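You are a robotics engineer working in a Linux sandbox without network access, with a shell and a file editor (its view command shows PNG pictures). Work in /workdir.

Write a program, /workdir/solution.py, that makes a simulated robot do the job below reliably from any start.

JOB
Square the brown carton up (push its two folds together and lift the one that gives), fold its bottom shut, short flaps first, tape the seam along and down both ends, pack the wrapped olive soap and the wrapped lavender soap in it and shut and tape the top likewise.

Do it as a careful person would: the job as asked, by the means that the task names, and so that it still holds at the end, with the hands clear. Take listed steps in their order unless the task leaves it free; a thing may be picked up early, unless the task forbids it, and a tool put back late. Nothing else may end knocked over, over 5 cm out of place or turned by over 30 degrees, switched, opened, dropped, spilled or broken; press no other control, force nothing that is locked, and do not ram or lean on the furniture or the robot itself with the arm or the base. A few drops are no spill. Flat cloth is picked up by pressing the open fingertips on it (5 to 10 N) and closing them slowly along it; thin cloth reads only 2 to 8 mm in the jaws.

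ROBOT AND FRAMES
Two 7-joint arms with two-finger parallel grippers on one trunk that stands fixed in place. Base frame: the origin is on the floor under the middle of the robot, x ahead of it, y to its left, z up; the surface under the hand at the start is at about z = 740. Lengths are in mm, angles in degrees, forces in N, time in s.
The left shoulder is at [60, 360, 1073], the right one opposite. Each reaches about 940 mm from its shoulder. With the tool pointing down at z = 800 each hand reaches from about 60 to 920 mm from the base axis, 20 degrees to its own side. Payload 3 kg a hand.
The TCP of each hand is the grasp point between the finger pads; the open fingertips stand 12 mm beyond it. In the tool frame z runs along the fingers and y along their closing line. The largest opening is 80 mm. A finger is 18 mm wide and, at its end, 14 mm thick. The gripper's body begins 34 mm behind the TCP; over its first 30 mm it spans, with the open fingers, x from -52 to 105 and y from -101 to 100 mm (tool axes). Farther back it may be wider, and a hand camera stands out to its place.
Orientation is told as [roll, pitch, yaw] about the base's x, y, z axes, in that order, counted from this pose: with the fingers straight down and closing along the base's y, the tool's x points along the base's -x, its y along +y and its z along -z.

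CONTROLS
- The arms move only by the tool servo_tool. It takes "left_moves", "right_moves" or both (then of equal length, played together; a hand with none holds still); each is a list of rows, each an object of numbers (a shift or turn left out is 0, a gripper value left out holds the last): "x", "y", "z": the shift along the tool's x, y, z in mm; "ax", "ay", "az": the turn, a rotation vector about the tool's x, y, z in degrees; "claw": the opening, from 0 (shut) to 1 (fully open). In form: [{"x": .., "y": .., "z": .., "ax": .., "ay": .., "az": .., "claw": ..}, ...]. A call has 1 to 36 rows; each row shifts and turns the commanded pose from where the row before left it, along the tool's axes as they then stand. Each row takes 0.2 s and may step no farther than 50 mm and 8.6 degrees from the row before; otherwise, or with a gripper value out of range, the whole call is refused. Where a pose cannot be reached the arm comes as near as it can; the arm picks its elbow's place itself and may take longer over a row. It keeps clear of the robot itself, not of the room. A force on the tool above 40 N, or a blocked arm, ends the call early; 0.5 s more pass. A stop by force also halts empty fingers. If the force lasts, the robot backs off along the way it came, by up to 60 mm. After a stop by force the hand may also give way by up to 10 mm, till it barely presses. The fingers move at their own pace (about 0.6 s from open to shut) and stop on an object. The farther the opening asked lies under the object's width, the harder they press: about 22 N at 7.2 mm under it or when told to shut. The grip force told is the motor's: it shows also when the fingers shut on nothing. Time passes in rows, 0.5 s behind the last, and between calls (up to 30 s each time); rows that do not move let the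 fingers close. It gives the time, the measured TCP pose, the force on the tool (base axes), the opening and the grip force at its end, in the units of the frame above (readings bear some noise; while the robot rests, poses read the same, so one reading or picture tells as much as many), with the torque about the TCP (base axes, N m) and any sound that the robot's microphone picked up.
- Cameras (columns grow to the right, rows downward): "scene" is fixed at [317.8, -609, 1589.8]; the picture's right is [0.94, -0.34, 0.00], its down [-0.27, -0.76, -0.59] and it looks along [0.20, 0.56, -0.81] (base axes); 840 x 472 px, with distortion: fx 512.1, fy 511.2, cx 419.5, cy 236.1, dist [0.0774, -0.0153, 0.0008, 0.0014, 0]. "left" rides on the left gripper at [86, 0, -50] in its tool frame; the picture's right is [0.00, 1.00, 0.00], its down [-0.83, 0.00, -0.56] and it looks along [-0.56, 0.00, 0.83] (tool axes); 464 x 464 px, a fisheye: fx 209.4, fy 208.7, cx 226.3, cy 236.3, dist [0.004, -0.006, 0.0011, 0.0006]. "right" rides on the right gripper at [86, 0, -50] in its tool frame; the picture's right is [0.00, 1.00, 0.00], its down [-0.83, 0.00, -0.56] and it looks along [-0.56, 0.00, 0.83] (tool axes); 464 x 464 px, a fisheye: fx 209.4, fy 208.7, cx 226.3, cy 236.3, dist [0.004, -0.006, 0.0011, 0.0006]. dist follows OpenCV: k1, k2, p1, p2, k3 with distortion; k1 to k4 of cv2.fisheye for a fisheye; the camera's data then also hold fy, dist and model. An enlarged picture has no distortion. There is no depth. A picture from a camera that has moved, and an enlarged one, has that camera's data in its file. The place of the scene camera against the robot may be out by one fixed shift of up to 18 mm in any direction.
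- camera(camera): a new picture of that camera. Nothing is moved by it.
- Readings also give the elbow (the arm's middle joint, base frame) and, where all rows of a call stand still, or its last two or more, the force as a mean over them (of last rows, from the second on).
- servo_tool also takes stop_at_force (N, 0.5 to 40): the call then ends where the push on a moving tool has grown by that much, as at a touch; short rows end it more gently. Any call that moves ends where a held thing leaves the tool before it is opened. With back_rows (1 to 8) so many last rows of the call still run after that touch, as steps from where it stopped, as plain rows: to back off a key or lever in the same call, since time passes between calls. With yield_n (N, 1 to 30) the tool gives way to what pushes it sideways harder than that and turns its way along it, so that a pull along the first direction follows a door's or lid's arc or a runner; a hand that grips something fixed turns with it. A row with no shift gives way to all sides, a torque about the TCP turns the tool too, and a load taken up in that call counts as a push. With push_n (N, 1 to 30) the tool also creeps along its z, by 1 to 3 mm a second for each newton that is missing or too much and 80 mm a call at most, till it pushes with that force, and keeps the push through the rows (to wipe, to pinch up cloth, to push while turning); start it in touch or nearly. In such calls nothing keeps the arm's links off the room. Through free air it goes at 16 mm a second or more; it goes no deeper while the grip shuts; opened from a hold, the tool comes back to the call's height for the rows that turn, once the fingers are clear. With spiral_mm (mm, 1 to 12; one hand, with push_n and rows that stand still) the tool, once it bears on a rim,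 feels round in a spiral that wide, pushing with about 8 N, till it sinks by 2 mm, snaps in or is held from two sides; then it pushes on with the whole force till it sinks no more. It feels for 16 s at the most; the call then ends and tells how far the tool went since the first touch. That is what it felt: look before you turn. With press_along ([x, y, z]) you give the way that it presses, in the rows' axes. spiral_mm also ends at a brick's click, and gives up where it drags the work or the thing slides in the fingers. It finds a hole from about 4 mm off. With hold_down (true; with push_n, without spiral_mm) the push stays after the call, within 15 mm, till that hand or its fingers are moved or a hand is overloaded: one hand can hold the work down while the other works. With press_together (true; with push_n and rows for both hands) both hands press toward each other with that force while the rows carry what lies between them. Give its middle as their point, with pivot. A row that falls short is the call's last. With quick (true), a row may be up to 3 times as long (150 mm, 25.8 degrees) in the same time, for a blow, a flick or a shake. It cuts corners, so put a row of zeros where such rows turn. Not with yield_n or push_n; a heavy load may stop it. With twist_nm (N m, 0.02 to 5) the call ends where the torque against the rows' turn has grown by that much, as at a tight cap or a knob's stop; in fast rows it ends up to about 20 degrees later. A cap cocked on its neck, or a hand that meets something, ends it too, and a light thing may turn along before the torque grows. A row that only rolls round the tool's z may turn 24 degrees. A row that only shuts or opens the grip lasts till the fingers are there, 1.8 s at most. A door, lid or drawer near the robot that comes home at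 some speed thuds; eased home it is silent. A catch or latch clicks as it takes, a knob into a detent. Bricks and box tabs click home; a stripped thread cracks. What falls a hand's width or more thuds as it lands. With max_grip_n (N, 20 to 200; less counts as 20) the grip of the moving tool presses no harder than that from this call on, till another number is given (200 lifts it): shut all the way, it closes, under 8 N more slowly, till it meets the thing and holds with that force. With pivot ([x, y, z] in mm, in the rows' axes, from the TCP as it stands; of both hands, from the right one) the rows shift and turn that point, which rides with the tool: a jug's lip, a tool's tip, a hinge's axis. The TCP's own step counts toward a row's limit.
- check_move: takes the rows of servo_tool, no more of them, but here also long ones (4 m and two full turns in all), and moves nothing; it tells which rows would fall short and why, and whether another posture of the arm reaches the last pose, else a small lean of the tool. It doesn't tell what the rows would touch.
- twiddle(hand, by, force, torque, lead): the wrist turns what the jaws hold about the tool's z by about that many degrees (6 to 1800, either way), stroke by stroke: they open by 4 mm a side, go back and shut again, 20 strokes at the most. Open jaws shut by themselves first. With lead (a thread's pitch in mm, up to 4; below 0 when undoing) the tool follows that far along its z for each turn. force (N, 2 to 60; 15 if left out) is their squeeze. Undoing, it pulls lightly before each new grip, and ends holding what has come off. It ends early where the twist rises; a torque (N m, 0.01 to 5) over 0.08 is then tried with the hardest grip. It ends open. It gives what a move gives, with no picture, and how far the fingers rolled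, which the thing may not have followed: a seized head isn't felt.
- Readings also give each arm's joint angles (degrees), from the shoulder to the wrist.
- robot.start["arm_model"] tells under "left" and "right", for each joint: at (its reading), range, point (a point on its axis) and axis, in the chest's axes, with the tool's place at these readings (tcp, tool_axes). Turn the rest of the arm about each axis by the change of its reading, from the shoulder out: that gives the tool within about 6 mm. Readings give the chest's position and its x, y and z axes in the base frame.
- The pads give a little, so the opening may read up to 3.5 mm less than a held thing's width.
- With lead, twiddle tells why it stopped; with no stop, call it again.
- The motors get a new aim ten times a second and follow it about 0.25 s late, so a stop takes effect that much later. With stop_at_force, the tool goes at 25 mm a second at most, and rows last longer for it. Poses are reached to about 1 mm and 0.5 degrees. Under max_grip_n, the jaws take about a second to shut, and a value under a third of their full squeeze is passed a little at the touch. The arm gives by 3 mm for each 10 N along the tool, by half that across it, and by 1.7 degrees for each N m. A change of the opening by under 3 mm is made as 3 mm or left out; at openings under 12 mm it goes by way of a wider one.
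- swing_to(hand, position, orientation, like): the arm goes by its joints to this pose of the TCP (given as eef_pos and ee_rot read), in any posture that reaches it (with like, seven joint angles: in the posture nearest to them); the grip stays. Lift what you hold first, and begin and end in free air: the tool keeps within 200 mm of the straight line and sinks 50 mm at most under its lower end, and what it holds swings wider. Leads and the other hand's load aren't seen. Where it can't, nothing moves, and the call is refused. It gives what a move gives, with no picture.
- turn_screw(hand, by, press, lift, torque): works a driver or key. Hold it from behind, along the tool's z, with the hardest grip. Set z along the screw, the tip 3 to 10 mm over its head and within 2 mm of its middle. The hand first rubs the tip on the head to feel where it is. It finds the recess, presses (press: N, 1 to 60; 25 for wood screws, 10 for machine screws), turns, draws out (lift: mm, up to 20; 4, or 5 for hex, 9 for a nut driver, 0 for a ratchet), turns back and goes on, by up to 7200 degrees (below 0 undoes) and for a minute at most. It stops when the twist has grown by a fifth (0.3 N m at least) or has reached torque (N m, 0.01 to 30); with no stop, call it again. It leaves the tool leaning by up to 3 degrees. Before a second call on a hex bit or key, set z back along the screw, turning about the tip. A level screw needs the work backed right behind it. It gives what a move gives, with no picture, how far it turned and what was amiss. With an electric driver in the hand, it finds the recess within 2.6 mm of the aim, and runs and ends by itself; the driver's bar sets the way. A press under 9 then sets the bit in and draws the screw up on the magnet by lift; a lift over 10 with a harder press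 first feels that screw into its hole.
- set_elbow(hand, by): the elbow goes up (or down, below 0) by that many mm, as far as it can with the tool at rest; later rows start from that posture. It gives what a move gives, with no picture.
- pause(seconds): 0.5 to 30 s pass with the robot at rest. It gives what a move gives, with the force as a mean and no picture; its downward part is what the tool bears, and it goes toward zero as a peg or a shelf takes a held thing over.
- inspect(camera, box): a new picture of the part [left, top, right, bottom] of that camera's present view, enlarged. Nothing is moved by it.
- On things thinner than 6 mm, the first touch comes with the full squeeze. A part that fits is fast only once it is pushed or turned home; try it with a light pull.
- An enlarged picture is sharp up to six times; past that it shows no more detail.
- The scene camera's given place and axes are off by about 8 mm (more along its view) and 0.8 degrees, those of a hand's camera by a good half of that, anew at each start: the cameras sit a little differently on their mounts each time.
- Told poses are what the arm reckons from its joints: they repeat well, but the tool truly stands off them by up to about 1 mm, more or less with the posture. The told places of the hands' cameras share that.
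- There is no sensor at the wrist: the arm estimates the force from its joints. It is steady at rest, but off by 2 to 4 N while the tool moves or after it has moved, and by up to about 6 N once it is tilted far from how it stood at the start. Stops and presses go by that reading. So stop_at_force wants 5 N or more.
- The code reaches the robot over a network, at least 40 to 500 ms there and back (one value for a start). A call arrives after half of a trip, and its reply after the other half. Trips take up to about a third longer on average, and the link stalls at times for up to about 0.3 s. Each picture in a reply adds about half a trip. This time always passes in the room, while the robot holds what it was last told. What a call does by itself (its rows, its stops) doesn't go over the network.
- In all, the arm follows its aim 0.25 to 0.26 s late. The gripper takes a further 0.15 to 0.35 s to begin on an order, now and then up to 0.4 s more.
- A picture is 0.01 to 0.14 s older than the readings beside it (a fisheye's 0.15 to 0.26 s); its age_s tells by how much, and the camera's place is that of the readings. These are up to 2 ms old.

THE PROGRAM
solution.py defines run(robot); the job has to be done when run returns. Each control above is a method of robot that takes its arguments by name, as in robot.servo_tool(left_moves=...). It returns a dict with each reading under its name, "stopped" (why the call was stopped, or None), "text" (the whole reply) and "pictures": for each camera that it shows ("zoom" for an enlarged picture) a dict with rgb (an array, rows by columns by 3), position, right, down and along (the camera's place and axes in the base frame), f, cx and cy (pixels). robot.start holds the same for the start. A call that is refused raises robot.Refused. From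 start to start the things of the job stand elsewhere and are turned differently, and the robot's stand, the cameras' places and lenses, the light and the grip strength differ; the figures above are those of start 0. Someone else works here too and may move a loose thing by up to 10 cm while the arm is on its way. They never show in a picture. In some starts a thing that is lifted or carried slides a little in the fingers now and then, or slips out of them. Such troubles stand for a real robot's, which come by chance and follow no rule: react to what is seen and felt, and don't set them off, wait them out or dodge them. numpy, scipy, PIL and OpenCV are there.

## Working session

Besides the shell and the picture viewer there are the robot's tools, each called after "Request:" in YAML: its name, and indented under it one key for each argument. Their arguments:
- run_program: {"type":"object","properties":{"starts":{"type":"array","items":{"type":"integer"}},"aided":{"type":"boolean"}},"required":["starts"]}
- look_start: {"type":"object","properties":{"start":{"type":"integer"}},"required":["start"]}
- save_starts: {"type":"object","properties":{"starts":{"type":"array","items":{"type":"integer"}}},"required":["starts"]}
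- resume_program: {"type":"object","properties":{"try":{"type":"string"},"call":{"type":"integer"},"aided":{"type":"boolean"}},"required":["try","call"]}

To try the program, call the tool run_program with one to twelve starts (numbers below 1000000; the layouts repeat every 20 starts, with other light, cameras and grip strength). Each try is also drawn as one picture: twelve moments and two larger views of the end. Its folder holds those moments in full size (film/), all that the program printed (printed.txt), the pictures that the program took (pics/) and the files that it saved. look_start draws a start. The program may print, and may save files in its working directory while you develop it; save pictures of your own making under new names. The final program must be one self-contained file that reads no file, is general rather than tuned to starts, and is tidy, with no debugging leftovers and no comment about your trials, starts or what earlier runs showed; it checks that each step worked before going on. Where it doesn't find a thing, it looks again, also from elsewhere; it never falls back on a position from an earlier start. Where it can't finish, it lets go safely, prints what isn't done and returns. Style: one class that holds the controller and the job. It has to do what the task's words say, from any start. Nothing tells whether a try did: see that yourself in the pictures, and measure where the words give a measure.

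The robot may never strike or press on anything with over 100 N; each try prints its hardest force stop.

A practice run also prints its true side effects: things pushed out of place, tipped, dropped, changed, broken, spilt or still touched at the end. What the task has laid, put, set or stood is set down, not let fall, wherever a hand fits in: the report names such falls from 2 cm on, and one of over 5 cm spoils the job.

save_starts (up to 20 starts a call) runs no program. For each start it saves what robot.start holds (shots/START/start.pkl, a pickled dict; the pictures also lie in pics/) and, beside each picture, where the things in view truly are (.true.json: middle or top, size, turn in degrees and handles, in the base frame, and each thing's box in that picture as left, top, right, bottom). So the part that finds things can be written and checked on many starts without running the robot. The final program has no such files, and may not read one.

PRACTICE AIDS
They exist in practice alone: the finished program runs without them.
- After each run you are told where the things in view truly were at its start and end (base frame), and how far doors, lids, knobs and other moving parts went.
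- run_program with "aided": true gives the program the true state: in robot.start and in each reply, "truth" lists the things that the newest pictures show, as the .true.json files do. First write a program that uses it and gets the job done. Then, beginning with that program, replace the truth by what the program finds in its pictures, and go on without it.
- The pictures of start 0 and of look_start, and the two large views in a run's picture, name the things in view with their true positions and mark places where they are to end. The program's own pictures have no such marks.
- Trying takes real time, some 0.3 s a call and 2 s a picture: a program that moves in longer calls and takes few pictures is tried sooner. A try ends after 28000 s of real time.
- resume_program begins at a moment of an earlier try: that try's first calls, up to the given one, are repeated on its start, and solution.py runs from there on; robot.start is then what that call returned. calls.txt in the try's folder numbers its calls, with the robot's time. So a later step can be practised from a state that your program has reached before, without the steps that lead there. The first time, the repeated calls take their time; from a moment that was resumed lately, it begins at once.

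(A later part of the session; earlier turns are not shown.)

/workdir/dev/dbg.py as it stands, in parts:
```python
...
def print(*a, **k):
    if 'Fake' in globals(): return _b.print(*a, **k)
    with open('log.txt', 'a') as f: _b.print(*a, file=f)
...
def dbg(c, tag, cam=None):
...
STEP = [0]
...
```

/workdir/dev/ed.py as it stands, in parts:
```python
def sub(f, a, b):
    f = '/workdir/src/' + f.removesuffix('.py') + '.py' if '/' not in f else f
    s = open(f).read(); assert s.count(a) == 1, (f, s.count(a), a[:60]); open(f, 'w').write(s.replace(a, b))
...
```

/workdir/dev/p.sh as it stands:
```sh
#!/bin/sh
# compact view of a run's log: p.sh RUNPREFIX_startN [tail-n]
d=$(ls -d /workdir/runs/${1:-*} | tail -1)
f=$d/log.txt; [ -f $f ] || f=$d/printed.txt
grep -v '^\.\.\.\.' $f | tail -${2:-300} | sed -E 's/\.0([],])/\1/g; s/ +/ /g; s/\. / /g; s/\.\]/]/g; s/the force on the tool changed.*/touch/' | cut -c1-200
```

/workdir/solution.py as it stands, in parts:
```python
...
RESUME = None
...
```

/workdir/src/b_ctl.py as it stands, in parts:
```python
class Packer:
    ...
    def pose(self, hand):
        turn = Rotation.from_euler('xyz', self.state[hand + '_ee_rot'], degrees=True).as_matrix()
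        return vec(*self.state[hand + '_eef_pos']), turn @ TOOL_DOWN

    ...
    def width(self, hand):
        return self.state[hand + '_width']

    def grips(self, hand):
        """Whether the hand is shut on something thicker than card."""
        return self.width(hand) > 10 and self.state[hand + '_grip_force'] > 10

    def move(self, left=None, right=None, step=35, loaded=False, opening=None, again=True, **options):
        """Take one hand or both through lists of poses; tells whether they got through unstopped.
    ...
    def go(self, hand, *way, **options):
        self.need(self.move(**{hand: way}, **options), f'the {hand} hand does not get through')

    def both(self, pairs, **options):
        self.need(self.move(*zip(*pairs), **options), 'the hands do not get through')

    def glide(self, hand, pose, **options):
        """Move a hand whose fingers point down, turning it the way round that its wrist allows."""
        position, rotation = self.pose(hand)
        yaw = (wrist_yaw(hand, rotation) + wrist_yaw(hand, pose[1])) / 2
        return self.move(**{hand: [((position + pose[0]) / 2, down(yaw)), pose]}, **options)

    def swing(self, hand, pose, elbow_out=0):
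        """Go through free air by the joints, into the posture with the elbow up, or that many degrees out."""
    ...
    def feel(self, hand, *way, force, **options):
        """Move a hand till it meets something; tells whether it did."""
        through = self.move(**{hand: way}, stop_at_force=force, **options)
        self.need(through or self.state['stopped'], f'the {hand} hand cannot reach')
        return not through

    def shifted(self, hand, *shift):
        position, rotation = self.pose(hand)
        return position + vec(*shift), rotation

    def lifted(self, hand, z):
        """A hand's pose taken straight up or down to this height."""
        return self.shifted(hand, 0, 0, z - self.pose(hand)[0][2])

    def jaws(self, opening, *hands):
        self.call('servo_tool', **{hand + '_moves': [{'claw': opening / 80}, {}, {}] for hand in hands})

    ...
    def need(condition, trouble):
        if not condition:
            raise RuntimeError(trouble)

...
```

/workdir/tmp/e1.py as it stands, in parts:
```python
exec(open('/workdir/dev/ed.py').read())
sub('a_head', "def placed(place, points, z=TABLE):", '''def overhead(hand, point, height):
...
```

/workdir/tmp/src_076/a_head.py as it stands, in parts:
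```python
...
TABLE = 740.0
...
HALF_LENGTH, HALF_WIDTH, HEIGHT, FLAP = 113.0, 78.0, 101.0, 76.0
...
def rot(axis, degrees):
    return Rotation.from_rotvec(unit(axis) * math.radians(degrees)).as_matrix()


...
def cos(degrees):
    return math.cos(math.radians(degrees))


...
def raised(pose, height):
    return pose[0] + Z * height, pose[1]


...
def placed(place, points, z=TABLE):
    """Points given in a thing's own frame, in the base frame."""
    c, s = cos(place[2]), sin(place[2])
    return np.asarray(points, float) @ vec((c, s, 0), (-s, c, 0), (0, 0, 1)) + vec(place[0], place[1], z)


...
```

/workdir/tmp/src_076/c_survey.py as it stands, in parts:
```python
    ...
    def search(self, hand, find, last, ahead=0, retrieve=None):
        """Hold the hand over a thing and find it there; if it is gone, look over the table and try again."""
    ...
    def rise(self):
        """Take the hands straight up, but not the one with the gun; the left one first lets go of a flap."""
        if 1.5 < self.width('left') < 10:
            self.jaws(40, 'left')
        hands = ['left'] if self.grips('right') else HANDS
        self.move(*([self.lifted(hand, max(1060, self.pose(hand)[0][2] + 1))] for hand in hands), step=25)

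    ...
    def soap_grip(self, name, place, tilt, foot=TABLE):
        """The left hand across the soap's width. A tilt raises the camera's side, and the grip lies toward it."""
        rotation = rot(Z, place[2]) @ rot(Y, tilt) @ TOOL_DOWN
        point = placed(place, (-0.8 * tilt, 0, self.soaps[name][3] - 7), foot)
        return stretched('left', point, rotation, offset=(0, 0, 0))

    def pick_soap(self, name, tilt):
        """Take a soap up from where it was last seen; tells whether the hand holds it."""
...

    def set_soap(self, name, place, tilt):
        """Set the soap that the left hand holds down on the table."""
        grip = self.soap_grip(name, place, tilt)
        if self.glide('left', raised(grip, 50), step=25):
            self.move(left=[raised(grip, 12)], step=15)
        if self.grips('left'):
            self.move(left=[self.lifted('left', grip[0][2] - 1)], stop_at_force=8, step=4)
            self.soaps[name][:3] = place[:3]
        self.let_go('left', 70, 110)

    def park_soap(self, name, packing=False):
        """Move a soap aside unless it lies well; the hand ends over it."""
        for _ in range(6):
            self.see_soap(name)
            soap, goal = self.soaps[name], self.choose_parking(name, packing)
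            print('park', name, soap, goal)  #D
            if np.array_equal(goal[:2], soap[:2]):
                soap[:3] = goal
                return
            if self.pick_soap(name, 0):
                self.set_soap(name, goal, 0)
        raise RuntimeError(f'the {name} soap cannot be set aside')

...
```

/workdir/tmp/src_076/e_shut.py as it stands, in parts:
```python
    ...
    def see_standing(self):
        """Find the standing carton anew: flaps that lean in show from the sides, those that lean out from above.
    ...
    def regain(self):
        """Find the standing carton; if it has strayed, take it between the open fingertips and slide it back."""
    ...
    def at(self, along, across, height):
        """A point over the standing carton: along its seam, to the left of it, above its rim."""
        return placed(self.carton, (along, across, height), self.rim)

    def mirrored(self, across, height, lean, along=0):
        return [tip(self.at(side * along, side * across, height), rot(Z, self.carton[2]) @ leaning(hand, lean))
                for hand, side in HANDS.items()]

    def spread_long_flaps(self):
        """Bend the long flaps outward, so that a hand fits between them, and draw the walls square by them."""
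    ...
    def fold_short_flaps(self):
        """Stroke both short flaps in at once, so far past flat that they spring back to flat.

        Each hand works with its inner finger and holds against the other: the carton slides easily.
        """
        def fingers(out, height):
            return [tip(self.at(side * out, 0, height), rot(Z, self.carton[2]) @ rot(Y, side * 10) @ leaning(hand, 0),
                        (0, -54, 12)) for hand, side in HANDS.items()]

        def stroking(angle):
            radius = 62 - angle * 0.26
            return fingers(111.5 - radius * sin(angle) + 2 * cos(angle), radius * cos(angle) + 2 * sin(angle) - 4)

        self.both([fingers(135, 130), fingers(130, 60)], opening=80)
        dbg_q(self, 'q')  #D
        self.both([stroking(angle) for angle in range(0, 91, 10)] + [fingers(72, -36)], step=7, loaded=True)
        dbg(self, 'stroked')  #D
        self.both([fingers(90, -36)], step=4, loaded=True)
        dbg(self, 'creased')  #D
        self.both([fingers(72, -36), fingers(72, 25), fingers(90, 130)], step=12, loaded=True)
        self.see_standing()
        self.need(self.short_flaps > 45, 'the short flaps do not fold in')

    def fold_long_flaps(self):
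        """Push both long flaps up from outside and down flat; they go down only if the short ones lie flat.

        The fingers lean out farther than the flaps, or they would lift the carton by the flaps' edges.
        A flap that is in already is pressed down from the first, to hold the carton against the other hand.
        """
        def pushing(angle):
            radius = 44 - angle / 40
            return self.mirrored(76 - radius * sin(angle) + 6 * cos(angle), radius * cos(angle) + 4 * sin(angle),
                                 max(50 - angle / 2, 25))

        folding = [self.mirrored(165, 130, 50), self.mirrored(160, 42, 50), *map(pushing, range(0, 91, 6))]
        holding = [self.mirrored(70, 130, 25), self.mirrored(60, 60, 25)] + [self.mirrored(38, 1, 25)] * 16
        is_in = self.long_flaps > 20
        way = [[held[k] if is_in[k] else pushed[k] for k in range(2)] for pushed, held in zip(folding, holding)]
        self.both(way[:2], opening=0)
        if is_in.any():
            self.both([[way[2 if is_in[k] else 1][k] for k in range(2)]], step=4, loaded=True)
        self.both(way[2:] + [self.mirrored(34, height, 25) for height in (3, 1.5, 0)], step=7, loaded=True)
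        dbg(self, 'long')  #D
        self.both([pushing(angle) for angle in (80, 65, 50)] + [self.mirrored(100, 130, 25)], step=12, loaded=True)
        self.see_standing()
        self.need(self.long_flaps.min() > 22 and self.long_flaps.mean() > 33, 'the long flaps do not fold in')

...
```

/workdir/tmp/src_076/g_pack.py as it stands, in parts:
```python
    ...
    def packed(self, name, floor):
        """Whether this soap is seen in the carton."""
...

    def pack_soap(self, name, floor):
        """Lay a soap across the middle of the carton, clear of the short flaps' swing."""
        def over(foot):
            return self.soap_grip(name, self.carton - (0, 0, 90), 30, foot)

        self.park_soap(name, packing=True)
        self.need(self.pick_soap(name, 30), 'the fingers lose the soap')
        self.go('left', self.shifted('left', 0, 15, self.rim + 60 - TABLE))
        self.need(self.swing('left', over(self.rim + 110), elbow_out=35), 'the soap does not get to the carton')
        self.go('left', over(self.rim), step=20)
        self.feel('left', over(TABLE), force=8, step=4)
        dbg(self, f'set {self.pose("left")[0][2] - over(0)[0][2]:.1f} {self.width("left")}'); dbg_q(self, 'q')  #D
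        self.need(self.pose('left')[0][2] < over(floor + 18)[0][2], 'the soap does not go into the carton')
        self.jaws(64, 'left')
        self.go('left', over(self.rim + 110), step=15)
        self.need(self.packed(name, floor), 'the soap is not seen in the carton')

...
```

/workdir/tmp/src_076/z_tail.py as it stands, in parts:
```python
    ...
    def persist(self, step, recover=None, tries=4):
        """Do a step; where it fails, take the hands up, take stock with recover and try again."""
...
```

```bash
cd /workdir; cat dev/b.py; python3 - <<'E'
exec(open('/workdir/dev/ed.py').read())
f='src/c_survey.py'
sub(f,'''    def set_soap(self, name, place, tilt):
        """Set the soap that the left hand holds down on the table."""
        grip = self.soap_grip(name, place, tilt)
        if self.glide('left', raised(grip, 50), step=25):
            self.move(left=[raised(grip, 12)], step=15)
''','''    def set_soap(self, name, place, tilt, height):
        """Carry the soap that the left hand holds at this height, and set it down on the table."""
        grip = self.soap_grip(name, place, tilt)
        self.move(left=[self.lifted('left', grip[0][2] + height)], step=25)
        if self.glide('left', raised(grip, height), step=25):
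            self.move(left=[raised(grip, 12)], step=15)
''')
sub(f,'''        """Move a soap aside unless it lies well; the hand ends over it."""''',
'''        """Move a soap aside unless it lies well; the hand ends over it.

        When packing, the hand goes over the flaps of the standing carton, but may still brush them.
        """''')
sub(f,'''                self.set_soap(name, goal, 0)
''','''                self.set_soap(name, goal, 0, 135 if packing else 50)
            if packing:
                self.regain()
''')
f='src/g_pack.py'
s=open(f).read()
i=s.index('    def pack_soap(')
open(f,'w').write(s[:i]+'''    def crosswise(self, name, foot):
        """The left hand holding a soap across the middle of the carton, clear of the short flaps' swing."""
        return self.soap_grip(name, self.carton - (0, 0, 90), 30, foot)

    def lay_soap(self, name, floor):
        """Lower the held soap into the carton till it rests, and let go."""
        self.feel('left', self.crosswise(name, TABLE), force=8, step=4)
        dbg(self, f'set {self.pose("left")[0][2] - self.crosswise(name, 0)[0][2]:.1f} {self.width("left")}')  #D
        self.need(self.pose('left')[0][2] < self.crosswise(name, floor + 18)[0][2], 'the soap does not go in')
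        self.jaws(64, 'left')
        self.go('left', self.crosswise(name, self.rim + 110), step=15)
        self.need(self.packed(name, floor), 'the soap is not seen in the carton')

    def pack_soap(self, name, floor):
        self.park_soap(name, packing=True)
        self.need(self.pick_soap(name, 30), 'the fingers lose the soap')
        self.go('left', self.shifted('left', 0, 15, self.rim + 60 - TABLE))
        self.need(self.swing('left', self.crosswise(name, self.rim + 110), elbow_out=35), 'the soap is not carried')
        self.go('left', self.crosswise(name, self.rim), step=20)
        self.lay_soap(name, floor)

    def centre_soap(self, name, floor):
        """Where a packed soap lies off the middle, take it between the jaws again and lay it anew."""
        for _ in range(2):
            ends = (placed(self.soaps[name], ((-60, 0, 0), (60, 0, 0))) - self.at(0, 0, 0)) @ rot(Z, self.carton[2])
            print('off middle', ends[:, 0])  #D
            if np.abs(ends[:, 0]).max() < 8:
                return
            grip = self.soap_grip(name, (self.soaps[name][:3] + self.carton - (0, 0, 90)) / 2, 30, floor)
            self.swing('left', raised(grip, self.rim + 110 - floor), elbow_out=35)
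            self.go('left', raised(grip, self.rim - floor), step=20, opening=80)
            if self.feel('left', grip, force=10, step=4):
                self.rise()
                self.packed(name, floor)
            else:
                self.jaws(0, 'left')
                self.go('left', raised(grip, 8), self.crosswise(name, floor + 8), step=4)
                self.lay_soap(name, floor)
            self.see_standing()

    def make_way(self):
        """Lay the soaps ready while the flaps are still upright, and then open the carton wide."""
        for name in self.soaps:
            self.park_soap(name, packing=True)
        self.regain()
        self.spread_long_flaps()

    def pack(self):
        def pack_next():
            if not (strayed and self.packed(name, floor)):
                self.pack_soap(name, floor)

        def put_back():
            strayed.append(name)
            if self.grips('left'):
                self.swing('left', raised(self.soap_grip(name, self.soaps[name], 30), 220), elbow_out=20)
                self.set_soap(name, self.soaps[name], 30, 50)
                self.rise()
            self.jaws(70, 'left')
            self.regain()

        self.persist(self.make_way)
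        floor = TABLE + 3
        for name in sorted(self.soaps, key=lambda name: (self.soaps[name][3], self.soaps[name][0])):
            strayed = []
            self.persist(pack_next, put_back, tries=6)
            self.see_standing()
            self.centre_soap(name, floor)
            floor += self.soaps[name][3]

''')
f='src/e_shut.py'
sub(f,'''        self.both([stroking(angle) for angle in range(0, 91, 10)] + [fingers(72, -36)], step=7, loaded=True)
''','''        self.both([stroking(angle) for angle in range(0, 91, 10)], step=7, loaded=True)
        self.both([fingers(72, -36)], step=5, loaded=True, stop_at_force=25)
''')
sub(f,'''        folding = [self.mirrored(165, 130, 50), self.mirrored(160, 42, 50), *map(pushing, range(0, 91, 6))]
        holding = [self.mirrored(70, 130, 25), self.mirrored(60, 60, 25)] + [self.mirrored(38, 1, 25)] * 16
''','''        under = min(42, FLAP * cos(self.long_flaps.min()) - 15)
        folding = [self.mirrored(across, height, 50) for across, height in ((170, 130), (170, under), (120, under))]
        folding += map(pushing, range(0, 91, 6))
        holding = [self.mirrored(70, 130, 25), self.mirrored(60, 60, 25)] + [self.mirrored(38, 1, 25)] * 17
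''')
E
tail -c 300 src/g_pack.py; head -3 src/z_tail.py; git -C /workdir status 2>/dev/null | head -1; grep -n set_soap src/*.py
```

```text
"""build: b.py [final] [until=STEP] [from=RUNPREFIX:STEP]"""
import sys, glob, re, base64, zlib
o = dict(a.split('=') if '=' in a else (a, 1) for a in sys.argv[1:])
src = ''.join(open(f).read() for f in sorted(glob.glob('/workdir/src/*.py')))
if 'final' in o:
    src = ''.join(l for l in src.splitlines(True) if not l.rstrip().endswith('#D'))
else:
    res = None
    if 'from' in o:
        r, st = o['from'].split(':'); f = glob.glob(f'/workdir/runs/{r}*/state_{st}_*.pkl')[0]
        n = int(re.search(r'_(\d+)\.pkl', f).group(1)); res = (int(st), n, base64.b64encode(zlib.compress(open(f, 'rb').read())).decode())
        print('resume', f.split('/')[-2], 'call', n)
    src += open('/workdir/dev/dbg.py').read() + f"\nRESUME = {res!r}\nUNTIL = {o.get('until')!r}\n"
    if 'extra' in o: src += open(o['extra']).read()
open('/workdir/solution.py', 'w').write(src); compile(src, 'solution.py', 'exec')
 3
        for name in sorted(self.soaps, key=lambda name: (self.soaps[name][3], self.soaps[name][0])):
            strayed = []
            self.persist(pack_next, put_back, tries=6)
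            self.see_standing()
            self.centre_soap(name, floor)
            floor += self.soaps[name][3]

    # ---- the job ----

    def persist(self, step, recover=None, tries=4):
src/c_survey.py:153:    def set_soap(self, name, place, tilt, height):
src/c_survey.py:177:                self.set_soap(name, goal, 0, 135 if packing else 50)
src/g_pack.py:81:                self.set_soap(name, self.soaps[name], 30, 50)
```

```bash
cd /workdir; cat > dev/multi.py <<'E'
"""multi.py RUN:STEP ... -> tmp/x_multi.py : picks the saved state by the clock"""
import sys, glob, re, base64, zlib
out = {}
for a in sys.argv[1:]:
    r, st = a.split(':'); f = glob.glob(f'/workdir/runs/{r}/state_{st}_*.pkl')[0]
    n = int(re.search(r'_(\d+)\.pkl', f).group(1))
    t = [float(l.split()[1]) for l in open(f'/workdir/runs/{r}/calls.txt') if l.split()[0] == str(n)][0]
    out[t] = (int(st), n, base64.b64encode(zlib.compress(open(f, 'rb').read())).decode()); print(r, n, t)
open('/workdir/tmp/x_multi.py', 'w').write(f'''
BLOBS = {out!r}
_run = run
def run(robot):
    global RESUME
    t = robot.start['clock']
    if t > 5: RESUME = BLOBS[min(BLOBS, key=lambda k: abs(k - t))]
    _run(robot)
''')
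E
python3 dev/multi.py 076_start111:7 076_start102:7
cat >> tmp/x_multi.py <<'E'
_ds = dbg_steps
def dbg_steps(c, steps):
    steps = _ds(c, steps)
    if RESUME:
        STEP[0] -= 1
        return [('centre', lambda: c.centre_soap('lavender', 783)), steps[0]]
    return steps
E
python3 dev/b.py extra=tmp/x_multi.py
```

```text
076_start111 294 631.7
076_start102 367 655.9
```

Request:
resume_program:
  try: "076_start111"
  call: 294

```text
start 111: the program ran to its end; ended at 727 s after 44 calls; force stops 0; side effects: none; picture: runs/077_start111/film.png
truly, at the start (base frame, mm): brown carton middle [703.0, -47.0, 742.0], turned -85.0 degrees; wrapped olive soap middle [525.0, 220.0, 760.0], turned 8.0 degrees; brown carton inside top [659.0, -51.0, 818.0], turned -85.0 degrees; wrapped lavender soap middle [729.0, 239.0, 760.0], turned 95.0 degrees; brown carton back bottom flap middle [627.0, -204.0, 751.0], turned to 0.0 degrees (shut 90.0, open 0.0); brown carton back wall middle [715.0, -197.0, 751.0], turned to 178.0 degrees (shut 90.0, open 0.0); brown carton back top flap middle [804.0, -190.0, 751.0], turned to 0.0 degrees (shut 90.0, open 0.0); brown carton front bottom flap middle [615.0, -54.0, 742.0], turned to 0.0 degrees (shut 90.0, open 0.0); brown carton left bottom flap middle [616.0, -19.0, 748.0], turned to 0.0 degrees (shut 90.0, open 0.0); brown carton left wall middle [700.0, -12.0, 748.0], turned to 2.0 degrees (shut 90.0, open 0.0); brown carton front top flap middle [792.0, -40.0, 742.0], turned to 0.0 degrees (shut 90.0, open 0.0); brown carton left top flap middle [785.0, -5.0, 748.0], turned to 0.0 degrees (shut 90.0, open 0.0); leaflet middle [960.0, -31.0, 873.0], turned -80.0 degrees; red tape gun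 middle [689.0, -486.0, 769.0], turned 10.0 degrees
truly, at the end (base frame, mm): brown carton middle [611.0, 41.0, 792.0], turned -166.0 degrees; wrapped lavender soap middle [592.0, 109.0, 803.0], turned 103.0 degrees; brown carton front top flap middle [604.0, 67.0, 870.0], turned to 45.5 degrees (shut 90.0, open 0.0); brown carton back top flap middle [576.0, 162.0, 870.0], turned to 45.8 degrees (shut 90.0, open 0.0); brown carton right top flap middle [518.0, 99.0, 840.0], turned to 88.4 degrees (shut 90.0, open 0.0); brown carton left top flap middle [662.0, 132.0, 840.0], turned to 88.5 degrees (shut 90.0, open 0.0); brown carton right wall middle [482.0, 88.0, 792.0], turned to 88.0 degrees (shut 90.0, open 0.0); brown carton back wall middle [569.0, 189.0, 792.0], turned to 92.0 degrees (shut 90.0, open 0.0); brown carton front bottom flap middle [602.0, 78.0, 742.0], turned to 90.0 degrees (shut 90.0, open 0.0); brown carton right bottom flap middle [518.0, 99.0, 745.0], turned to 89.7 degrees (shut 90.0, open 0.0); brown carton left bottom flap middle [662.0, 132.0, 745.0], turned to 89.7 degrees (shut 90.0, open 0.0); red tape gun middle [696.0, -485.0, 769.0], turned 8.0 degrees
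truly, parts that move: brown carton back bottom flap turns from 90 (shut) to 0 (open) degrees: 0 at the start, -81.5 to 90.3 on the way, 90 at the end; brown carton back wall turns from 90 (shut) to 0 (open) degrees: 178 at the start, 45.2 to 178 on the way, 92 at the end; brown carton back top flap turns from 90 (shut) to 0 (open) degrees: 0 at the start, -81.7 to 90.3 on the way, 45.8 at the end; brown carton front bottom flap turns from 90 (shut) to 0 (open) degrees: 0 at the start, -81.6 to 90.3 on the way, 90 at the end; brown carton left bottom flap turns from 90 (shut) to 0 (open) degrees: 0 at the start, 0 to 164.4 on the way, 89.7 at the end; brown carton left wall turns from 90 (shut) to 0 (open) degrees: 2 at the start, 2 to 134.8 on the way, 88 at the end; brown carton front top flap turns from 90 (shut) to 0 (open) degrees: 0 at the start, -80.4 to 90.3 on the way, 45.5 at the end; brown carton left top flap turns from 90 (shut) to 0 (open) degrees: 0 at the start, -2.2 to 167.9 on the way, 88.5 at the end
```

Request:
resume_program:
  try: "076_start102"
  call: 367

```text
start 102: the program ran to its end; ended at 705 s after 25 calls; force stops 0; side effects: none; picture: runs/078_start102/film.png
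truly, at the start (base frame, mm): brown carton middle [429.0, -122.0, 742.0], turned -79.0 degrees; wrapped olive soap middle [454.0, 96.0, 760.0], turned -77.0 degrees; brown carton inside top [385.0, -130.0, 818.0], turned -79.0 degrees; wrapped lavender soap middle [667.0, 69.0, 760.0], turned -112.0 degrees; brown carton back wall middle [458.0, -269.0, 751.0], turned to 178.0 degrees (shut 90.0, open 0.0); brown carton back top flap middle [545.0, -252.0, 751.0], turned to 0.0 degrees (shut 90.0, open 0.0); brown carton back bottom flap middle [371.0, -286.0, 751.0], turned to 0.0 degrees (shut 90.0, open 0.0); brown carton right bottom flap middle [381.0, -319.0, 744.0], turned to -0.0 degrees (shut 90.0, open 0.0); brown carton front top flap middle [516.0, -104.0, 742.0], turned to 0.0 degrees (shut 90.0, open 0.0); brown carton left wall middle [422.0, -87.0, 748.0], turned to 2.0 degrees (shut 90.0, open 0.0); brown carton left top flap middle [506.0, -71.0, 748.0], turned to 0.0 degrees (shut 90.0, open 0.0); brown carton front bottom flap middle [342.0, -139.0, 742.0], turned to 0.0 degrees (shut 90.0, open 0.0); brown carton left bottom flap middle [339.0, -103.0, 748.0], turned to 0.0 degrees (shut 90.0, open 0.0)
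truly, at the end (base frame, mm): brown carton middle [552.0, 15.0, 792.0], turned -180.0 degrees; wrapped lavender soap middle [551.0, 94.0, 803.0], turned -90.0 degrees; brown carton front top flap middle [552.0, 42.0, 870.0], turned to 45.0 degrees (shut 90.0, open 0.0); brown carton back top flap middle [550.0, 149.0, 876.0], turned to 30.7 degrees (shut 90.0, open 0.0); brown carton left top flap middle [625.0, 92.0, 840.0], turned to 87.9 degrees (shut 90.0, open 0.0); brown carton right top flap middle [477.0, 91.0, 842.0], turned to 85.9 degrees (shut 90.0, open 0.0); brown carton back wall middle [550.0, 168.0, 792.0], turned to 90.7 degrees (shut 90.0, open 0.0); brown carton right wall middle [439.0, 91.0, 792.0], turned to 89.3 degrees (shut 90.0, open 0.0); brown carton front bottom flap middle [552.0, 53.0, 742.0], turned to 90.1 degrees (shut 90.0, open 0.0); brown carton left bottom flap middle [625.0, 92.0, 745.0], turned to 89.8 degrees (shut 90.0, open 0.0); brown carton right bottom flap middle [477.0, 91.0, 745.0], turned to 89.8 degrees (shut 90.0, open 0.0); brown carton back bottom flap middle [550.0, 130.0, 742.0], turned to 90.0 degrees (shut 90.0, open 0.0); leaflet middle [898.0, -183.0, 873.0], turned -108.0 degrees
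truly, parts that move: brown carton back wall turns from 90 (shut) to 0 (open) degrees: 178 at the start, 45.1 to 178 on the way, 90.7 at the end; brown carton back top flap turns from 90 (shut) to 0 (open) degrees: 0 at the start, -121.8 to 90.3 on the way, 30.7 at the end; brown carton back bottom flap turns from 90 (shut) to 0 (open) degrees: 0 at the start, -83.5 to 90.3 on the way, 90 at the end; brown carton right bottom flap turns from 90 (shut) to 0 (open) degrees: -0 at the start, -0 to 169.1 on the way, 89.8 at the end; brown carton front top flap turns from 90 (shut) to 0 (open) degrees: 0 at the start, -81.8 to 90.3 on the way, 45 at the end; brown carton left wall turns from 90 (shut) to 0 (open) degrees: 2 at the start, 2 to 134.9 on the way, 89.3 at the end; brown carton left top flap turns from 90 (shut) to 0 (open) degrees: 0 at the start, 0 to 169.6 on the way, 87.9 at the end; brown carton front bottom flap turns from 90 (shut) to 0 (open) degrees: 0 at the start, -81.1 to 90.3 on the way, 90.1 at the end
```

```bash
cd /workdir; sh dev/p.sh 077_start111; sh dev/p.sh 078_start102
```

```text
off middle [20.4 0.9]
 STOP 300 stopped in row 4 (left hand): touch
[300|646s] set 783.2 52.0 FL [ 0 0 -1] FR [-1 1 -0]
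inside [593.9 109.8 -77.2 40 ] None
[313] standing [592.4 116.1 14 -39.2 -38.3 0 -1.9] 0.87 
off middle [ 1.2 -1.2]
== 7 centre call 313
q l [772 161 905] q[ 16 52 -3 62 8 75 -64] r [414 71 904] q[ 30 14 21 130 -23 30 -35]
[316|678s] stroked FL [0 0 3] FR [1 1 3]
[317|680s] creased FL [-3 -1 -2] FR [ 5 2 -4]
[326] standing [592.1 115.4 13.5 -39.7 -37.5 90 -2.2] 0.87 
[328|709s] long FL [-3 5 9] FR [-3 -5 10]
[337] standing [591.6 115.2 14.2 45.7 46.5 90 -3.1] 0.94 
== 8 folding the top shut call 337
The carton is packed and taped shut.
off middle [1 0.7]
== 7 centre call 367
q l [738 88 906] q[ 15 50 9 66 -4 74 -67] r [369 89 906] q[ 29 14 28 131 -26 34 -13]
[370|667s] stroked FL [-3 2 3] FR [0 2 4]
[371|669s] creased FL [-8 2 0] FR [ 4 -0 -0]
[380] standing [553.1 90.6 -0.4 -65 -39.6 90 -1 ] 0.83 
[382|693s] long FL [-2 6 13] FR [-4 -4 10]
[391] standing [552.8 92.2 0.3 31.6 46.1 90 -0.4] 0.94 
== 8 folding the top shut call 391
The carton is packed and taped shut.
```

```bash
cd /workdir; cp -r src tmp/src_078; cat src/d_square.py; sed -n '60,400p' src/f_tape.py
```

```text
    # ---- squaring the carton up ----

    def see_flat(self):
        for attempt in range(3):
            if attempt == 0:
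                self.both([[(vec(self.carton[0], self.carton[1] + side * 170, 1000), leaning(hand, 10))
                            for hand, side in HANDS.items()]], opening=0)
            found = self.find_flat(self.overview(attempt + 1) if attempt else self.look(*HANDS))
            if found is not None:
                self.carton = found
                dbg_flat(self)  #D
                return
        raise RuntimeError('the flat carton cannot be found')

    def route_flat(self, start):
        """Places for the flat carton to slide through: to where it has room to turn, round, and on to the spot."""
        goal = self.spot[:2] - (0, END_WALL / 2)
        turn = wrap(-90 - start[2])
        part = turn / max(1, math.ceil(abs(turn) / 70))

        def route(via, spacing):
            way = [start, vec(*via, start[2]), vec(*via, start[2] + part)]
            way += [vec(*goal, start[2] + part)] * int(part == turn)
            return np.vstack([start] + [np.linspace(a, b, 2 + int(max(abs(b - a) / spacing)))[1:]
                                        for a, b in zip(way, way[1:])])

        def merit(via):
            lack = [min(room(self.obstacles, place, (-186, 186), (-127, 127)) - 20,
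                        room(self.ground, place, (-60, 60), (-60, 60)), 0) for place in route(via, (40, 40, 12))[1:]]
            return 5 * sum(lack) - np.linalg.norm(via - goal)

        vias = [goal + (x, y) for x in range(-120, 61, 20) for y in range(-100, 41, 20)]
        return route(max(vias, key=merit), (9, 9, 2.5))

    def slide_flat(self):
        """Press on the flat carton with a fingertip of each hand and slide it to the work spot."""
        for _ in range(7):
            self.see_flat()
            off = placed(self.carton, (-END_WALL / 2, 0, 0))[:2] - self.spot[:2]
            if np.linalg.norm(off) < 15 and abs(wrap(self.carton[2] + 90)) < 4:
                self.sweep = []
                return
            way = self.route_flat(self.carton)
            print('route', way[0], way[-1])  #D
            middle = (way[0][2] + way[-1][2]) / 2
            toward = rot(Z, -middle) @ Y
            far = min(160 / max(abs(toward[0]), 0.01), 105 / max(abs(toward[1]), 0.01))

            holds = {'left': toward * far, 'right': toward * (far - 210)}
            if np.linalg.norm(placed(way[0], holds['left'])[:2] - SHOULDERS['left']) > 850:
                holds, way = {'right': toward * (far - 40)}, way[:15]

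            def pressing(places, height):
                return {hand: [stretched(hand, placed(place, hold + Z * height),
                                         rot(Z, place[2] - middle) @ leaning(hand, 0)) for place in places]
                        for hand, hold in holds.items()}

            for height, step in ((150, 35), (30, 35), (13, 4)):
                self.need(self.move(**pressing(way[:1], height), step=step, opening=0), 'the carton is out of reach')
            self.move(**pressing([way[0]] * 8, 13), loaded=True, push_n=10)
            dbg(self, 'pressed'); dbg_q(self, 'q')  #D
            self.move(**pressing(way[1:], 13), loaded=True, push_n=10)
            dbg(self, 'slid'); dbg_q(self, 'q')  #D
            self.move(**{hand: [self.shifted(hand, 0, 0, 80)] for hand in holds}, step=20)
            self.carton = way[-1]
        raise RuntimeError('the flat carton does not slide to the work spot')

    def watch(self, middle, height):
        """Views of the carton from above its left and its right side."""
        for hand, side in HANDS.items():
            self.swing(hand, (vec(middle[0], middle[1] + side * 160, height + 220), leaning(hand, 15)))
        return self.look(*HANDS)

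    def see_tube(self):
        """Find the lying carton anew: its place and the angle of its end walls."""
        for _ in range(3):
            views = self.watch(self.tube, TABLE + 150)
            fits = [self.fit(views, ['card'], tube_shape, (*self.tube[:3], angle), (15, 15, 4, 10))
                    for angle in (85, 45, 8)]
            found, grade = max(fits, key=lambda f: f[1])
            print('tube', found, round(grade, 2), dbg_true('brown carton'), TRUTH.get('brown carton right wall', {}).get('now'))  #D
            if grade > 0.7:
                self.tube = found
                return
            self.rise()
            for patch in self.patches(self.overview(2), ['card'], TABLE + 50, bridge=4)[:1]:
                self.tube[:2] = patch.mean(0) + (0, 35)
        raise RuntimeError('the lying carton cannot be found')

    def see_lying(self):
        if self.tube is not None:
            self.see_tube()
            self.carton = vec(*placed(self.tube, (END_WALL / 2, 0, 0))[:2], self.tube[2])

    def square_up(self):
        """Push the two folds together, lift the one that gives, and fold on past square so that it stays."""
        flat = self.tube is None or self.tube[3] < 12
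        if flat:
            self.slide_flat()
            self.tube = vec(*placed(self.carton, (-END_WALL / 2, 0, 0))[:2], self.carton[2], 2.3)
        place, turn = self.tube, rot(Z, self.tube[2] + 90)

        def stop(push, angle):
            lean = np.interp(angle, (20, 30, 60), (5, 8, 20))
            return tip(placed(place, (push - 130, 0, 0.8 * (lean - 5))), turn @ leaning('left', lean), (9, 0, 12))

        def fold(push, angle, press, lean=None):
            lean = lean or np.interp(angle, (30, 88), (15, 35))
            corner = (110 + END_WALL * cos(angle) - push, 0, 7 + END_WALL * sin(angle) - press)
            return tip(placed(place, corner), turn @ leaning('right', -lean), (-9, 0, 1.3))

        def folds(push, angle, press=0):
            return stop(push, angle), fold(push, angle, press)

        apart = folds(-12, place[3])
        self.both([[raised(pose, height) for pose in apart] for height in (120 if flat else 200, 15)], opening=80)
        self.both([[raised(pose, 3) for pose in apart]], step=5)
        self.both([apart], step=0.6, loaded=True)
        push = 9
        for _ in range(2 * int(flat)):
            self.both([folds(push, place[3])], step=3, loaded=True)
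            dbg(self, f'squeezed {push:.1f}')  #D
            push = min(push + (29 - self.squeeze()) / 2.2, 20)
        self.need(not flat or self.squeeze() > 12, 'the folds are not between the fingers')
        # angle of the end walls, squeeze let out, press from above
        stages = ((6, 0, 0), (12, 2, 0), (20, 5, 1), (30, 7, 1), (45, 8, 1), (60, 9, 2), (75, 9, 2), (88, 10, 6))
        for angle, ease, press in stages:
            if angle > place[3]:
                self.both([folds(push - ease, angle, press)], step=5, loaded=True)
        self.go('left', self.shifted('left', 0, 40, 20), self.shifted('left', 0, 170, 200), step=20)
        self.go('right', *[fold(-36, angle, 6, 42) for angle in (104, 114, 122)], step=6, loaded=True)
        self.feel('right', *[fold(-36, angle, 6, 42) for angle in (128, 135, 142)], force=15, step=5, loaded=True)
        dbg(self, 'limit')  #D
        self.go('right', *[fold(-30, angle, -2, 35) for angle in range(125, 70, -10)], step=8)
        self.go('right', self.shifted('right', 0, -40, 100))
        self.tube[1] -= 30
        self.see_tube()
        self.need(self.tube[3] > 70, 'the carton does not stay square')

        hand = self.hand_for(top)
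        shift = max((rot(Z, angle) @ X * 150 for angle in range(0, 360, 20)), key=merit)
        print('drag', hand, top, shift)  #D
        rotation = down(heading(-self.from_carton(top))) @ rot(Y, -15)
        self.swing(hand, (overhead(hand, top, 300), rotation))
        self.jaws(0, hand)
        self.feel(hand, tip(top + Z * 60, rotation), tip(top - Z * 15, rotation), force=7, step=5)
        self.move(**{hand: [self.aim[hand]] * 4 + [self.shifted(hand, *shift)]}, step=8, loaded=True, push_n=12)
        dbg(self, 'dragged'); dbg_q(self, 'q')  #D

    def take_handle(self, hand, point, rotation):
        """Grip the handle of a fallen gun at this point."""
        grip = stretched(hand, vec(*point[:2], max(point[2], TABLE + 17)) + rotation @ FINGERTIP, rotation)
        near = grip[0] - 60 * grip[1][:, 2], grip[1]
        self.swing(hand, (overhead(hand, near[0], 300), grip[1]))
        self.jaws(70, hand)
        self.need(not self.feel(hand, near, grip, force=12, step=5), 'the fingers do not get to the fallen gun')
        self.jaws(0, hand)
        dbg(self, f'handle taken {self.width(hand)}'); dbg_q(self, 'q')  #D
        self.need(17 < self.width(hand) < 50, 'the fingers miss the fallen gun')

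    def lift_gun_over(self, origin, turn):
        """Take the gun with the left hand, just as it lies, over the carton to the right hand's side."""
        handle, goal = turn[:, 0], self.lying_beside()
        rotation = axes(handle * handle[2] - Z, -handle) @ rot(Y, -GUN_LEAN)
        self.take_handle('left', origin + turn @ (-54, -17, 29), rotation)
        self.go('left', self.shifted('left', 0, 0, 80), (overhead('left', origin, 320), rotation), step=20)
        over = placed(goal, (-54, -17, 320)), rot(Z, goal[2] - heading(handle)) @ rotation
        self.need(self.glide('left', over, step=20), 'the left hand does not get through')
        self.put_down('left')
        self.park('left')
        return goal

    def lay_gun_flat(self, origin, turn):
        """Hang a fallen gun from the end of its handle, where it swivels, and draw it out on the table hub up.

        One that was taken edgewise comes down on its roll, and is then tipped over.
        """
        edgewise = abs(turn[2, 1]) > abs(turn[2, 2])
        closing = heading(turn[:, 2 if edgewise else 1])
        end = origin + turn @ (-132, -17, 29)
        # The camera is to face the carton, and not to stand out over it, where the wrist allows.
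        yaw = max(closing + 90, closing - 90,
                  key=lambda yaw: cos(yaw - heading(self.carton[:2] - end[:2])) - 3 * (abs(wrap(yaw - 75)) > 150))
        goal = self.lying_beside() - vec(0, 25, 0)
        print('lay flat', edgewise, closing, yaw, goal)  #D

        def hanging(along, height, pitch=0, roll=0):
            return (placed(goal, (along, -17 - roll, height)),
                    rot(Z, goal[2]) @ rot(Y, -pitch) @ rot(X, roll) @ down(90 - wrap(closing - yaw)))

        self.take_handle('right', end, down(yaw))
        self.go('right', (overhead('right', origin + 40 * turn[:, 0], 300), down(yaw)), step=20)
        dbg_gun(self, 'hung')  #D
        self.need(self.glide('right', hanging(200, 300), step=20), 'the right hand does not get through')
        self.go('right', hanging(200, 300, -25), hanging(200, 300, 35), step=20)
        dbg_gun(self, 'leant'); dbg_q(self, 'q')  #D
        self.go('right', *[hanging(200 - 330 * sin(angle), 288 * cos(angle), np.interp(angle, (35, 70), (35, 0)))
                           for angle in range(0, 71, 10)], step=15)
        self.go('right', *[hanging(-130, 70), hanging(-130, 70, 0, 48)] if edgewise else [hanging(-130, 32)], step=6)
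        dbg_gun(self, 'laid'); dbg_q(self, 'q')  #D
        self.jaws(70, 'right')
        position, rotation = self.pose('right')
        self.go('right', (position - 120 * rotation[:, 2], rotation), step=20)
        return goal

    def pick_gun(self):
        self.go('right', self.gun_grip(self.gun, 70), opening=56)
        self.need(not self.feel('right', self.gun_grip(self.gun), force=12, step=5), 'the gun is not where it was')
        self.jaws(0, 'right')
        print('grip', self.state['right_grip_force'])  #D
        self.need(17 < self.width('right') < 28, 'the fingers miss the gun')
        self.gun_slip = 0.0

    def handle_gap(self):
        """How far the gun's handle is from the camera of the hand that holds it, going by how wide it looks."""
        view, = self.look('right')
        handle = (view['grey'] < 12) | (likeness(view['chroma'], ['red']) > 0)
        width = np.sum(handle[100:160, 55:405].mean(0) > 0.7)
        print('seat', width, round(11 / math.tan(max(width, 1) / 2 / view['focal'][0]), 1))  #D
        return 11 / math.tan(max(width, 1) / 2 / view['focal'][0])

    def roller(self, along, height, lean, across=0, tilt=0):
        """The gun's roller by the carton, its handle leaning toward the robot and tilted to the left."""
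        offset = TOOL_DOWN @ (vec(*GUN_ROLLER) - GUN_GRIP + X * self.gun_slip)
        rotation = rot(Z, self.carton[2]) @ rot(X, -tilt) @ level(-lean)
        return self.at(along, across, height) - rotation @ offset, rotation @ rot(Y, -GUN_LEAN)

    def standing_up(self):
        """Poses that raise the gun's handle beside the carton; the roller stays just over the table."""
        return [self.roller(along + across * sin(self.carton[2]), TABLE + 46 - self.rim, 0, across, tilt)
                for along, across, tilt in ((0, -490, 90), (10, -400, 55), (40, -260, 30))]

    def lying_beside(self):
        """The gun's place before it is stood up."""
        yaw = self.carton[2] - 90
        return vec(*placed((*self.standing_up()[0][0][:2], yaw), -vec(*GUN_GRIP))[:2], yaw)

    def carry_gun(self, start, turn_at, goal):
        """Carry the gun level and just over the table."""
        turning = [vec(*turn_at[:2], yaw) for yaw in np.linspace(start[2], goal[2], 3)]
        self.go('right', *[self.gun_grip(place, 20) for place in (start, *turning, goal)], step=20)

    def lay_gun(self, start):
        self.carry_gun(start, self.gun_home, self.gun_home)
        self.feel('right', self.gun_grip(self.gun_home, -1), force=10, step=5)
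        self.let_go('right', 56, 150)
        self.gun = self.gun_home

    def return_gun(self):
        """See that the gun lies where it was found, wherever it is now."""
        if self.grips('left'):
            self.put_down('left')
        self.rise()
        self.park('left')
        for _ in range(4):
            position, rotation = self.pose('right')
            if self.grips('right') and rotation[2, 2] < -0.6:
                self.put_down('right')
            elif self.grips('right'):
                self.gun = self.lying_beside()
                self.go('right', (vec(*position[:2], self.rim + 290), rotation), self.roller(20, 100, 0, -220, 20),
                        *[raised(pose, 30) for pose in self.standing_up()[::-1]], step=25)
                self.put_down('right')
            self.see_gun()
            if np.abs(self.gun - self.gun_home).max() < 12:
                return
            self.pick_gun()
            self.lay_gun(self.gun)
        raise RuntimeError('the tape gun does not get back to its place')

    # ---- taping ----

    def holding(self, along, across, height):
        """The left fingertips astride the seam, the wrist leaning out toward the nearer end."""
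        return tip(self.at(along, across, height), rot(Z, self.carton[2]) @ rot(Y, 2.5 + along / 11) @ TOOL_DOWN)

    def hold_flaps(self, along, height):
        self.go('left', self.holding(along, 0, height), opening=70)
        self.go('left', self.holding(along, 0, 25), step=8)
        self.go('left', self.holding(along, 0, 2), step=5, loaded=True, opening=58)
        self.go('left', *[self.aim['left']] * 6, loaded=True, push_n=18, hold_down=True)

    def roll(self, points, lean, step, paying_out=False):
        """Take the roller through these points by the seam; tape that is paid out must be heard to leave the roll."""
        self.heard.clear()
        self.go('right', *[self.roller(along, height, lean) for along, height in points], step=step, loaded=True)
        dbg_gun(self, f'rolled to {points[-1]}')  #D
        self.need('rip' in self.heard or not paying_out, 'the tape does not take hold')

    def roll_tape(self, tail):
        """Roll tape up the far end from this height, along the seam and down the near end.

        The roller bears on the far end through the grip, so a weak grip has to be driven farther against it.
        """
        grip, more = self.width('right'), np.interp(self.state['right_grip_force'], (20, 36), (16, 0))
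        self.roll(((130, tail), (112, tail), (105 - more, -6), (113, 20), (104, 20)), 0, 3.5, paying_out=True)
        self.need(self.feel('right', self.roller(104, 0, 0), force=7, step=1.5, loaded=True),
                  'the roller does not meet the carton')
        self.gun_slip += self.pose('right')[0][2] - self.roller(104, 13.5, 0)[0][2]
        dbg_gun(self, f'touch {self.gun_slip:.1f}')  #D
        self.roll(((104, 11), (20, 11)), 0, 8, paying_out=True)
        self.need(self.width('right') < grip + 2, 'the roller is caught')
        self.go('left', self.holding(-85, 0, 30), self.holding(-55, 140, 60), self.holding(80, 190, 70), step=20)
        self.roll(((-30, 11), (-100, 11)), 10, 10, paying_out=True)
        self.go('right', *[self.roller(-100, 11.5, lean) for lean in range(16, 77, 5)], step=20, loaded=True)
        self.hold_flaps(80, 30)
        dbg_q(self, 'q')  #D
        self.roll(((-116, 11.5), (-124, 9), (-129, 2), (-127, -4), (-119, -3), (-116, tail + 11)), 76, 4.5)
        self.cut_tape(tail + 19)

    def cut_tape(self, height):
        """Raise the handle, the roller bearing on the near end, till the blade meets the tape."""
        self.go('right', self.roller(-113, height - 5, 66), self.roller(-110, height - 1, 57), step=5, loaded=True)
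        self.heard.clear()
        for lean in range(52, 35, -4):
            self.go('right', self.roller(-108, height, lean), step=4, loaded=True)
            dbg_gun(self, f'blade {lean}')  #D
            if 'snap' in self.heard:
                break
        self.go('right', self.roller(-155, height, lean), step=8, loaded=True)

    def lay_tape(self):
        """Hold the long flaps down with the left hand and tape them with the right."""
        self.swing('left', self.holding(-85, 0, 140), elbow_out=20)
        self.hold_flaps(-85, 70)
        dbg(self, 'held', 'right')  #D
        self.see_gun()
        self.need(self.pose('left')[0][2] < self.rim + 17.5, 'the flaps are not held down')
        self.pick_gun()
        seat = self.handle_gap()
        self.carry_gun(self.gun, self.gun, self.lying_beside())
        # The tape on top must stop short of the bottom's.
        tail = -48 if self.rim < TABLE + HEIGHT + 10 else -68
        self.go('right', *self.standing_up(), self.roller(145, tail, 0, -110, 25), self.roller(145, tail, 0), step=22)
        dbg_gun(self, 'start')  #D
        self.need(self.handle_gap() < seat + 9, 'the gun has slid in the fingers')
        self.roll_tape(tail)

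    def withdraw_gun(self):
        self.go('right', self.roller(-165, -15, 20), self.roller(-130, -10, 10, -165, 18), *self.standing_up()[::-1],
                step=25)
        self.go('left', self.shifted('left', 0, 0, 120), step=25)
        self.lay_gun(self.lying_beside())

    def check_tape(self):
        """See from both ends that tape lies along the seam and down each end: it stands out from the card beside it."""
        self.see_standing()
        turn = rot(Z, self.carton[2] - 35)
        self.both([[(self.at(side * 190, side * 110, 190), turn @ leaning(hand, 18)) for hand, side in HANDS.items()]])
        views = self.look(*HANDS)

        def contrast(view, line):
            points = placed(self.carton, [[(x, y, z) for x, z in line] for y in (-42, -10, 10, 42)], self.rim)
            layers = sample(view, points, 'chroma')[0][..., 1], np.log(sample(view, points, 'grey')[0] + 2.0)
            return np.abs([layer[[1, 2]].mean(0) - layer[[0, 3]].mean(0) for layer in layers]).max(0)

        seam = np.maximum(*(contrast(view, [(x, 2) for x in range(-100, 101, 10)]) for view in views))
        ends = [contrast(view, [(side * HALF_LENGTH, z) for z in range(-12, -37, -6)])
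                for view, side in zip(views, HANDS.values())]
        print('tape', (np.percentile(seam, (0, 50)) * 100).round(), (vec(*ends) * 100).round().tolist())  #D
        self.need(np.mean(seam > 0.15) > 0.9 and np.all(np.mean(vec(*ends) > 0.06, axis=1) > 0.7), 'the tape has gaps')

    def tape(self):
        def attempt():
            self.lay_tape()
            with contextlib.suppress(RuntimeError):
                self.withdraw_gun()
            self.persist(self.return_gun)
            self.check_tape()

        def start_again():
            self.persist(self.return_gun)
            self.regain()

        self.persist(attempt, start_again, tries=10)
```

```bash
cd /workdir; python3 dev/b.py final; grep -n -E 'dbg|TRUTH|#D|truth|open\(' solution.py; awk 'length>120' solution.py; wc -l solution.py; python3 -m pyflakes solution.py 2>&1 | head; grep -n 'print(' solution.py; python3 - <<'E'
import ast,re
s=open('/workdir/solution.py').read(); t=ast.parse(s)
names=[n.name for n in ast.walk(t) if isinstance(n,ast.FunctionDef)]+[x.id for n in t.body if isinstance(n,ast.Assign) for tt in n.targets for x in ast.walk(tt) if isinstance(x,ast.Name)]
print([n for n in set(names) if len(re.findall(r'\b'+n+r'\b',s))<2])
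E
cp solution.py tmp/final_079.py; cat > dev/fs.sh <<'E'
#!/bin/sh
for d in /workdir/runs/$1*; do echo "#### ${d##*/}"; cut -c1-170 $d/printed.txt; done
E
```

```text
1522 solution.py
python3.13: No module named pyflakes
226:def footprint(parts):
575:        carton = depth(footprint(standing_shape(self.carton, self.rim)))
635:        gun = footprint([placed(self.gun, block((-153, 153), (-62, 62), [0]))])
636:        loose = footprint(flat_shape(self.carton) + [np.vstack(soap_shape(soap)) for soap in self.soaps.values()])
663:        idle, beside = depth(1 - footprint(parts)), depth(1 - footprint(others))
665:        around = depth(1 - footprint([carton]))
1480:                print(f'Trying again, as {trouble}.')
1515:            print('The carton is packed and taped shut.')
1517:            print(f'Stopping, as {trouble}. Not done: ' + ', '.join(name for name, _ in steps) + '.')
['__init__', 'run']
```

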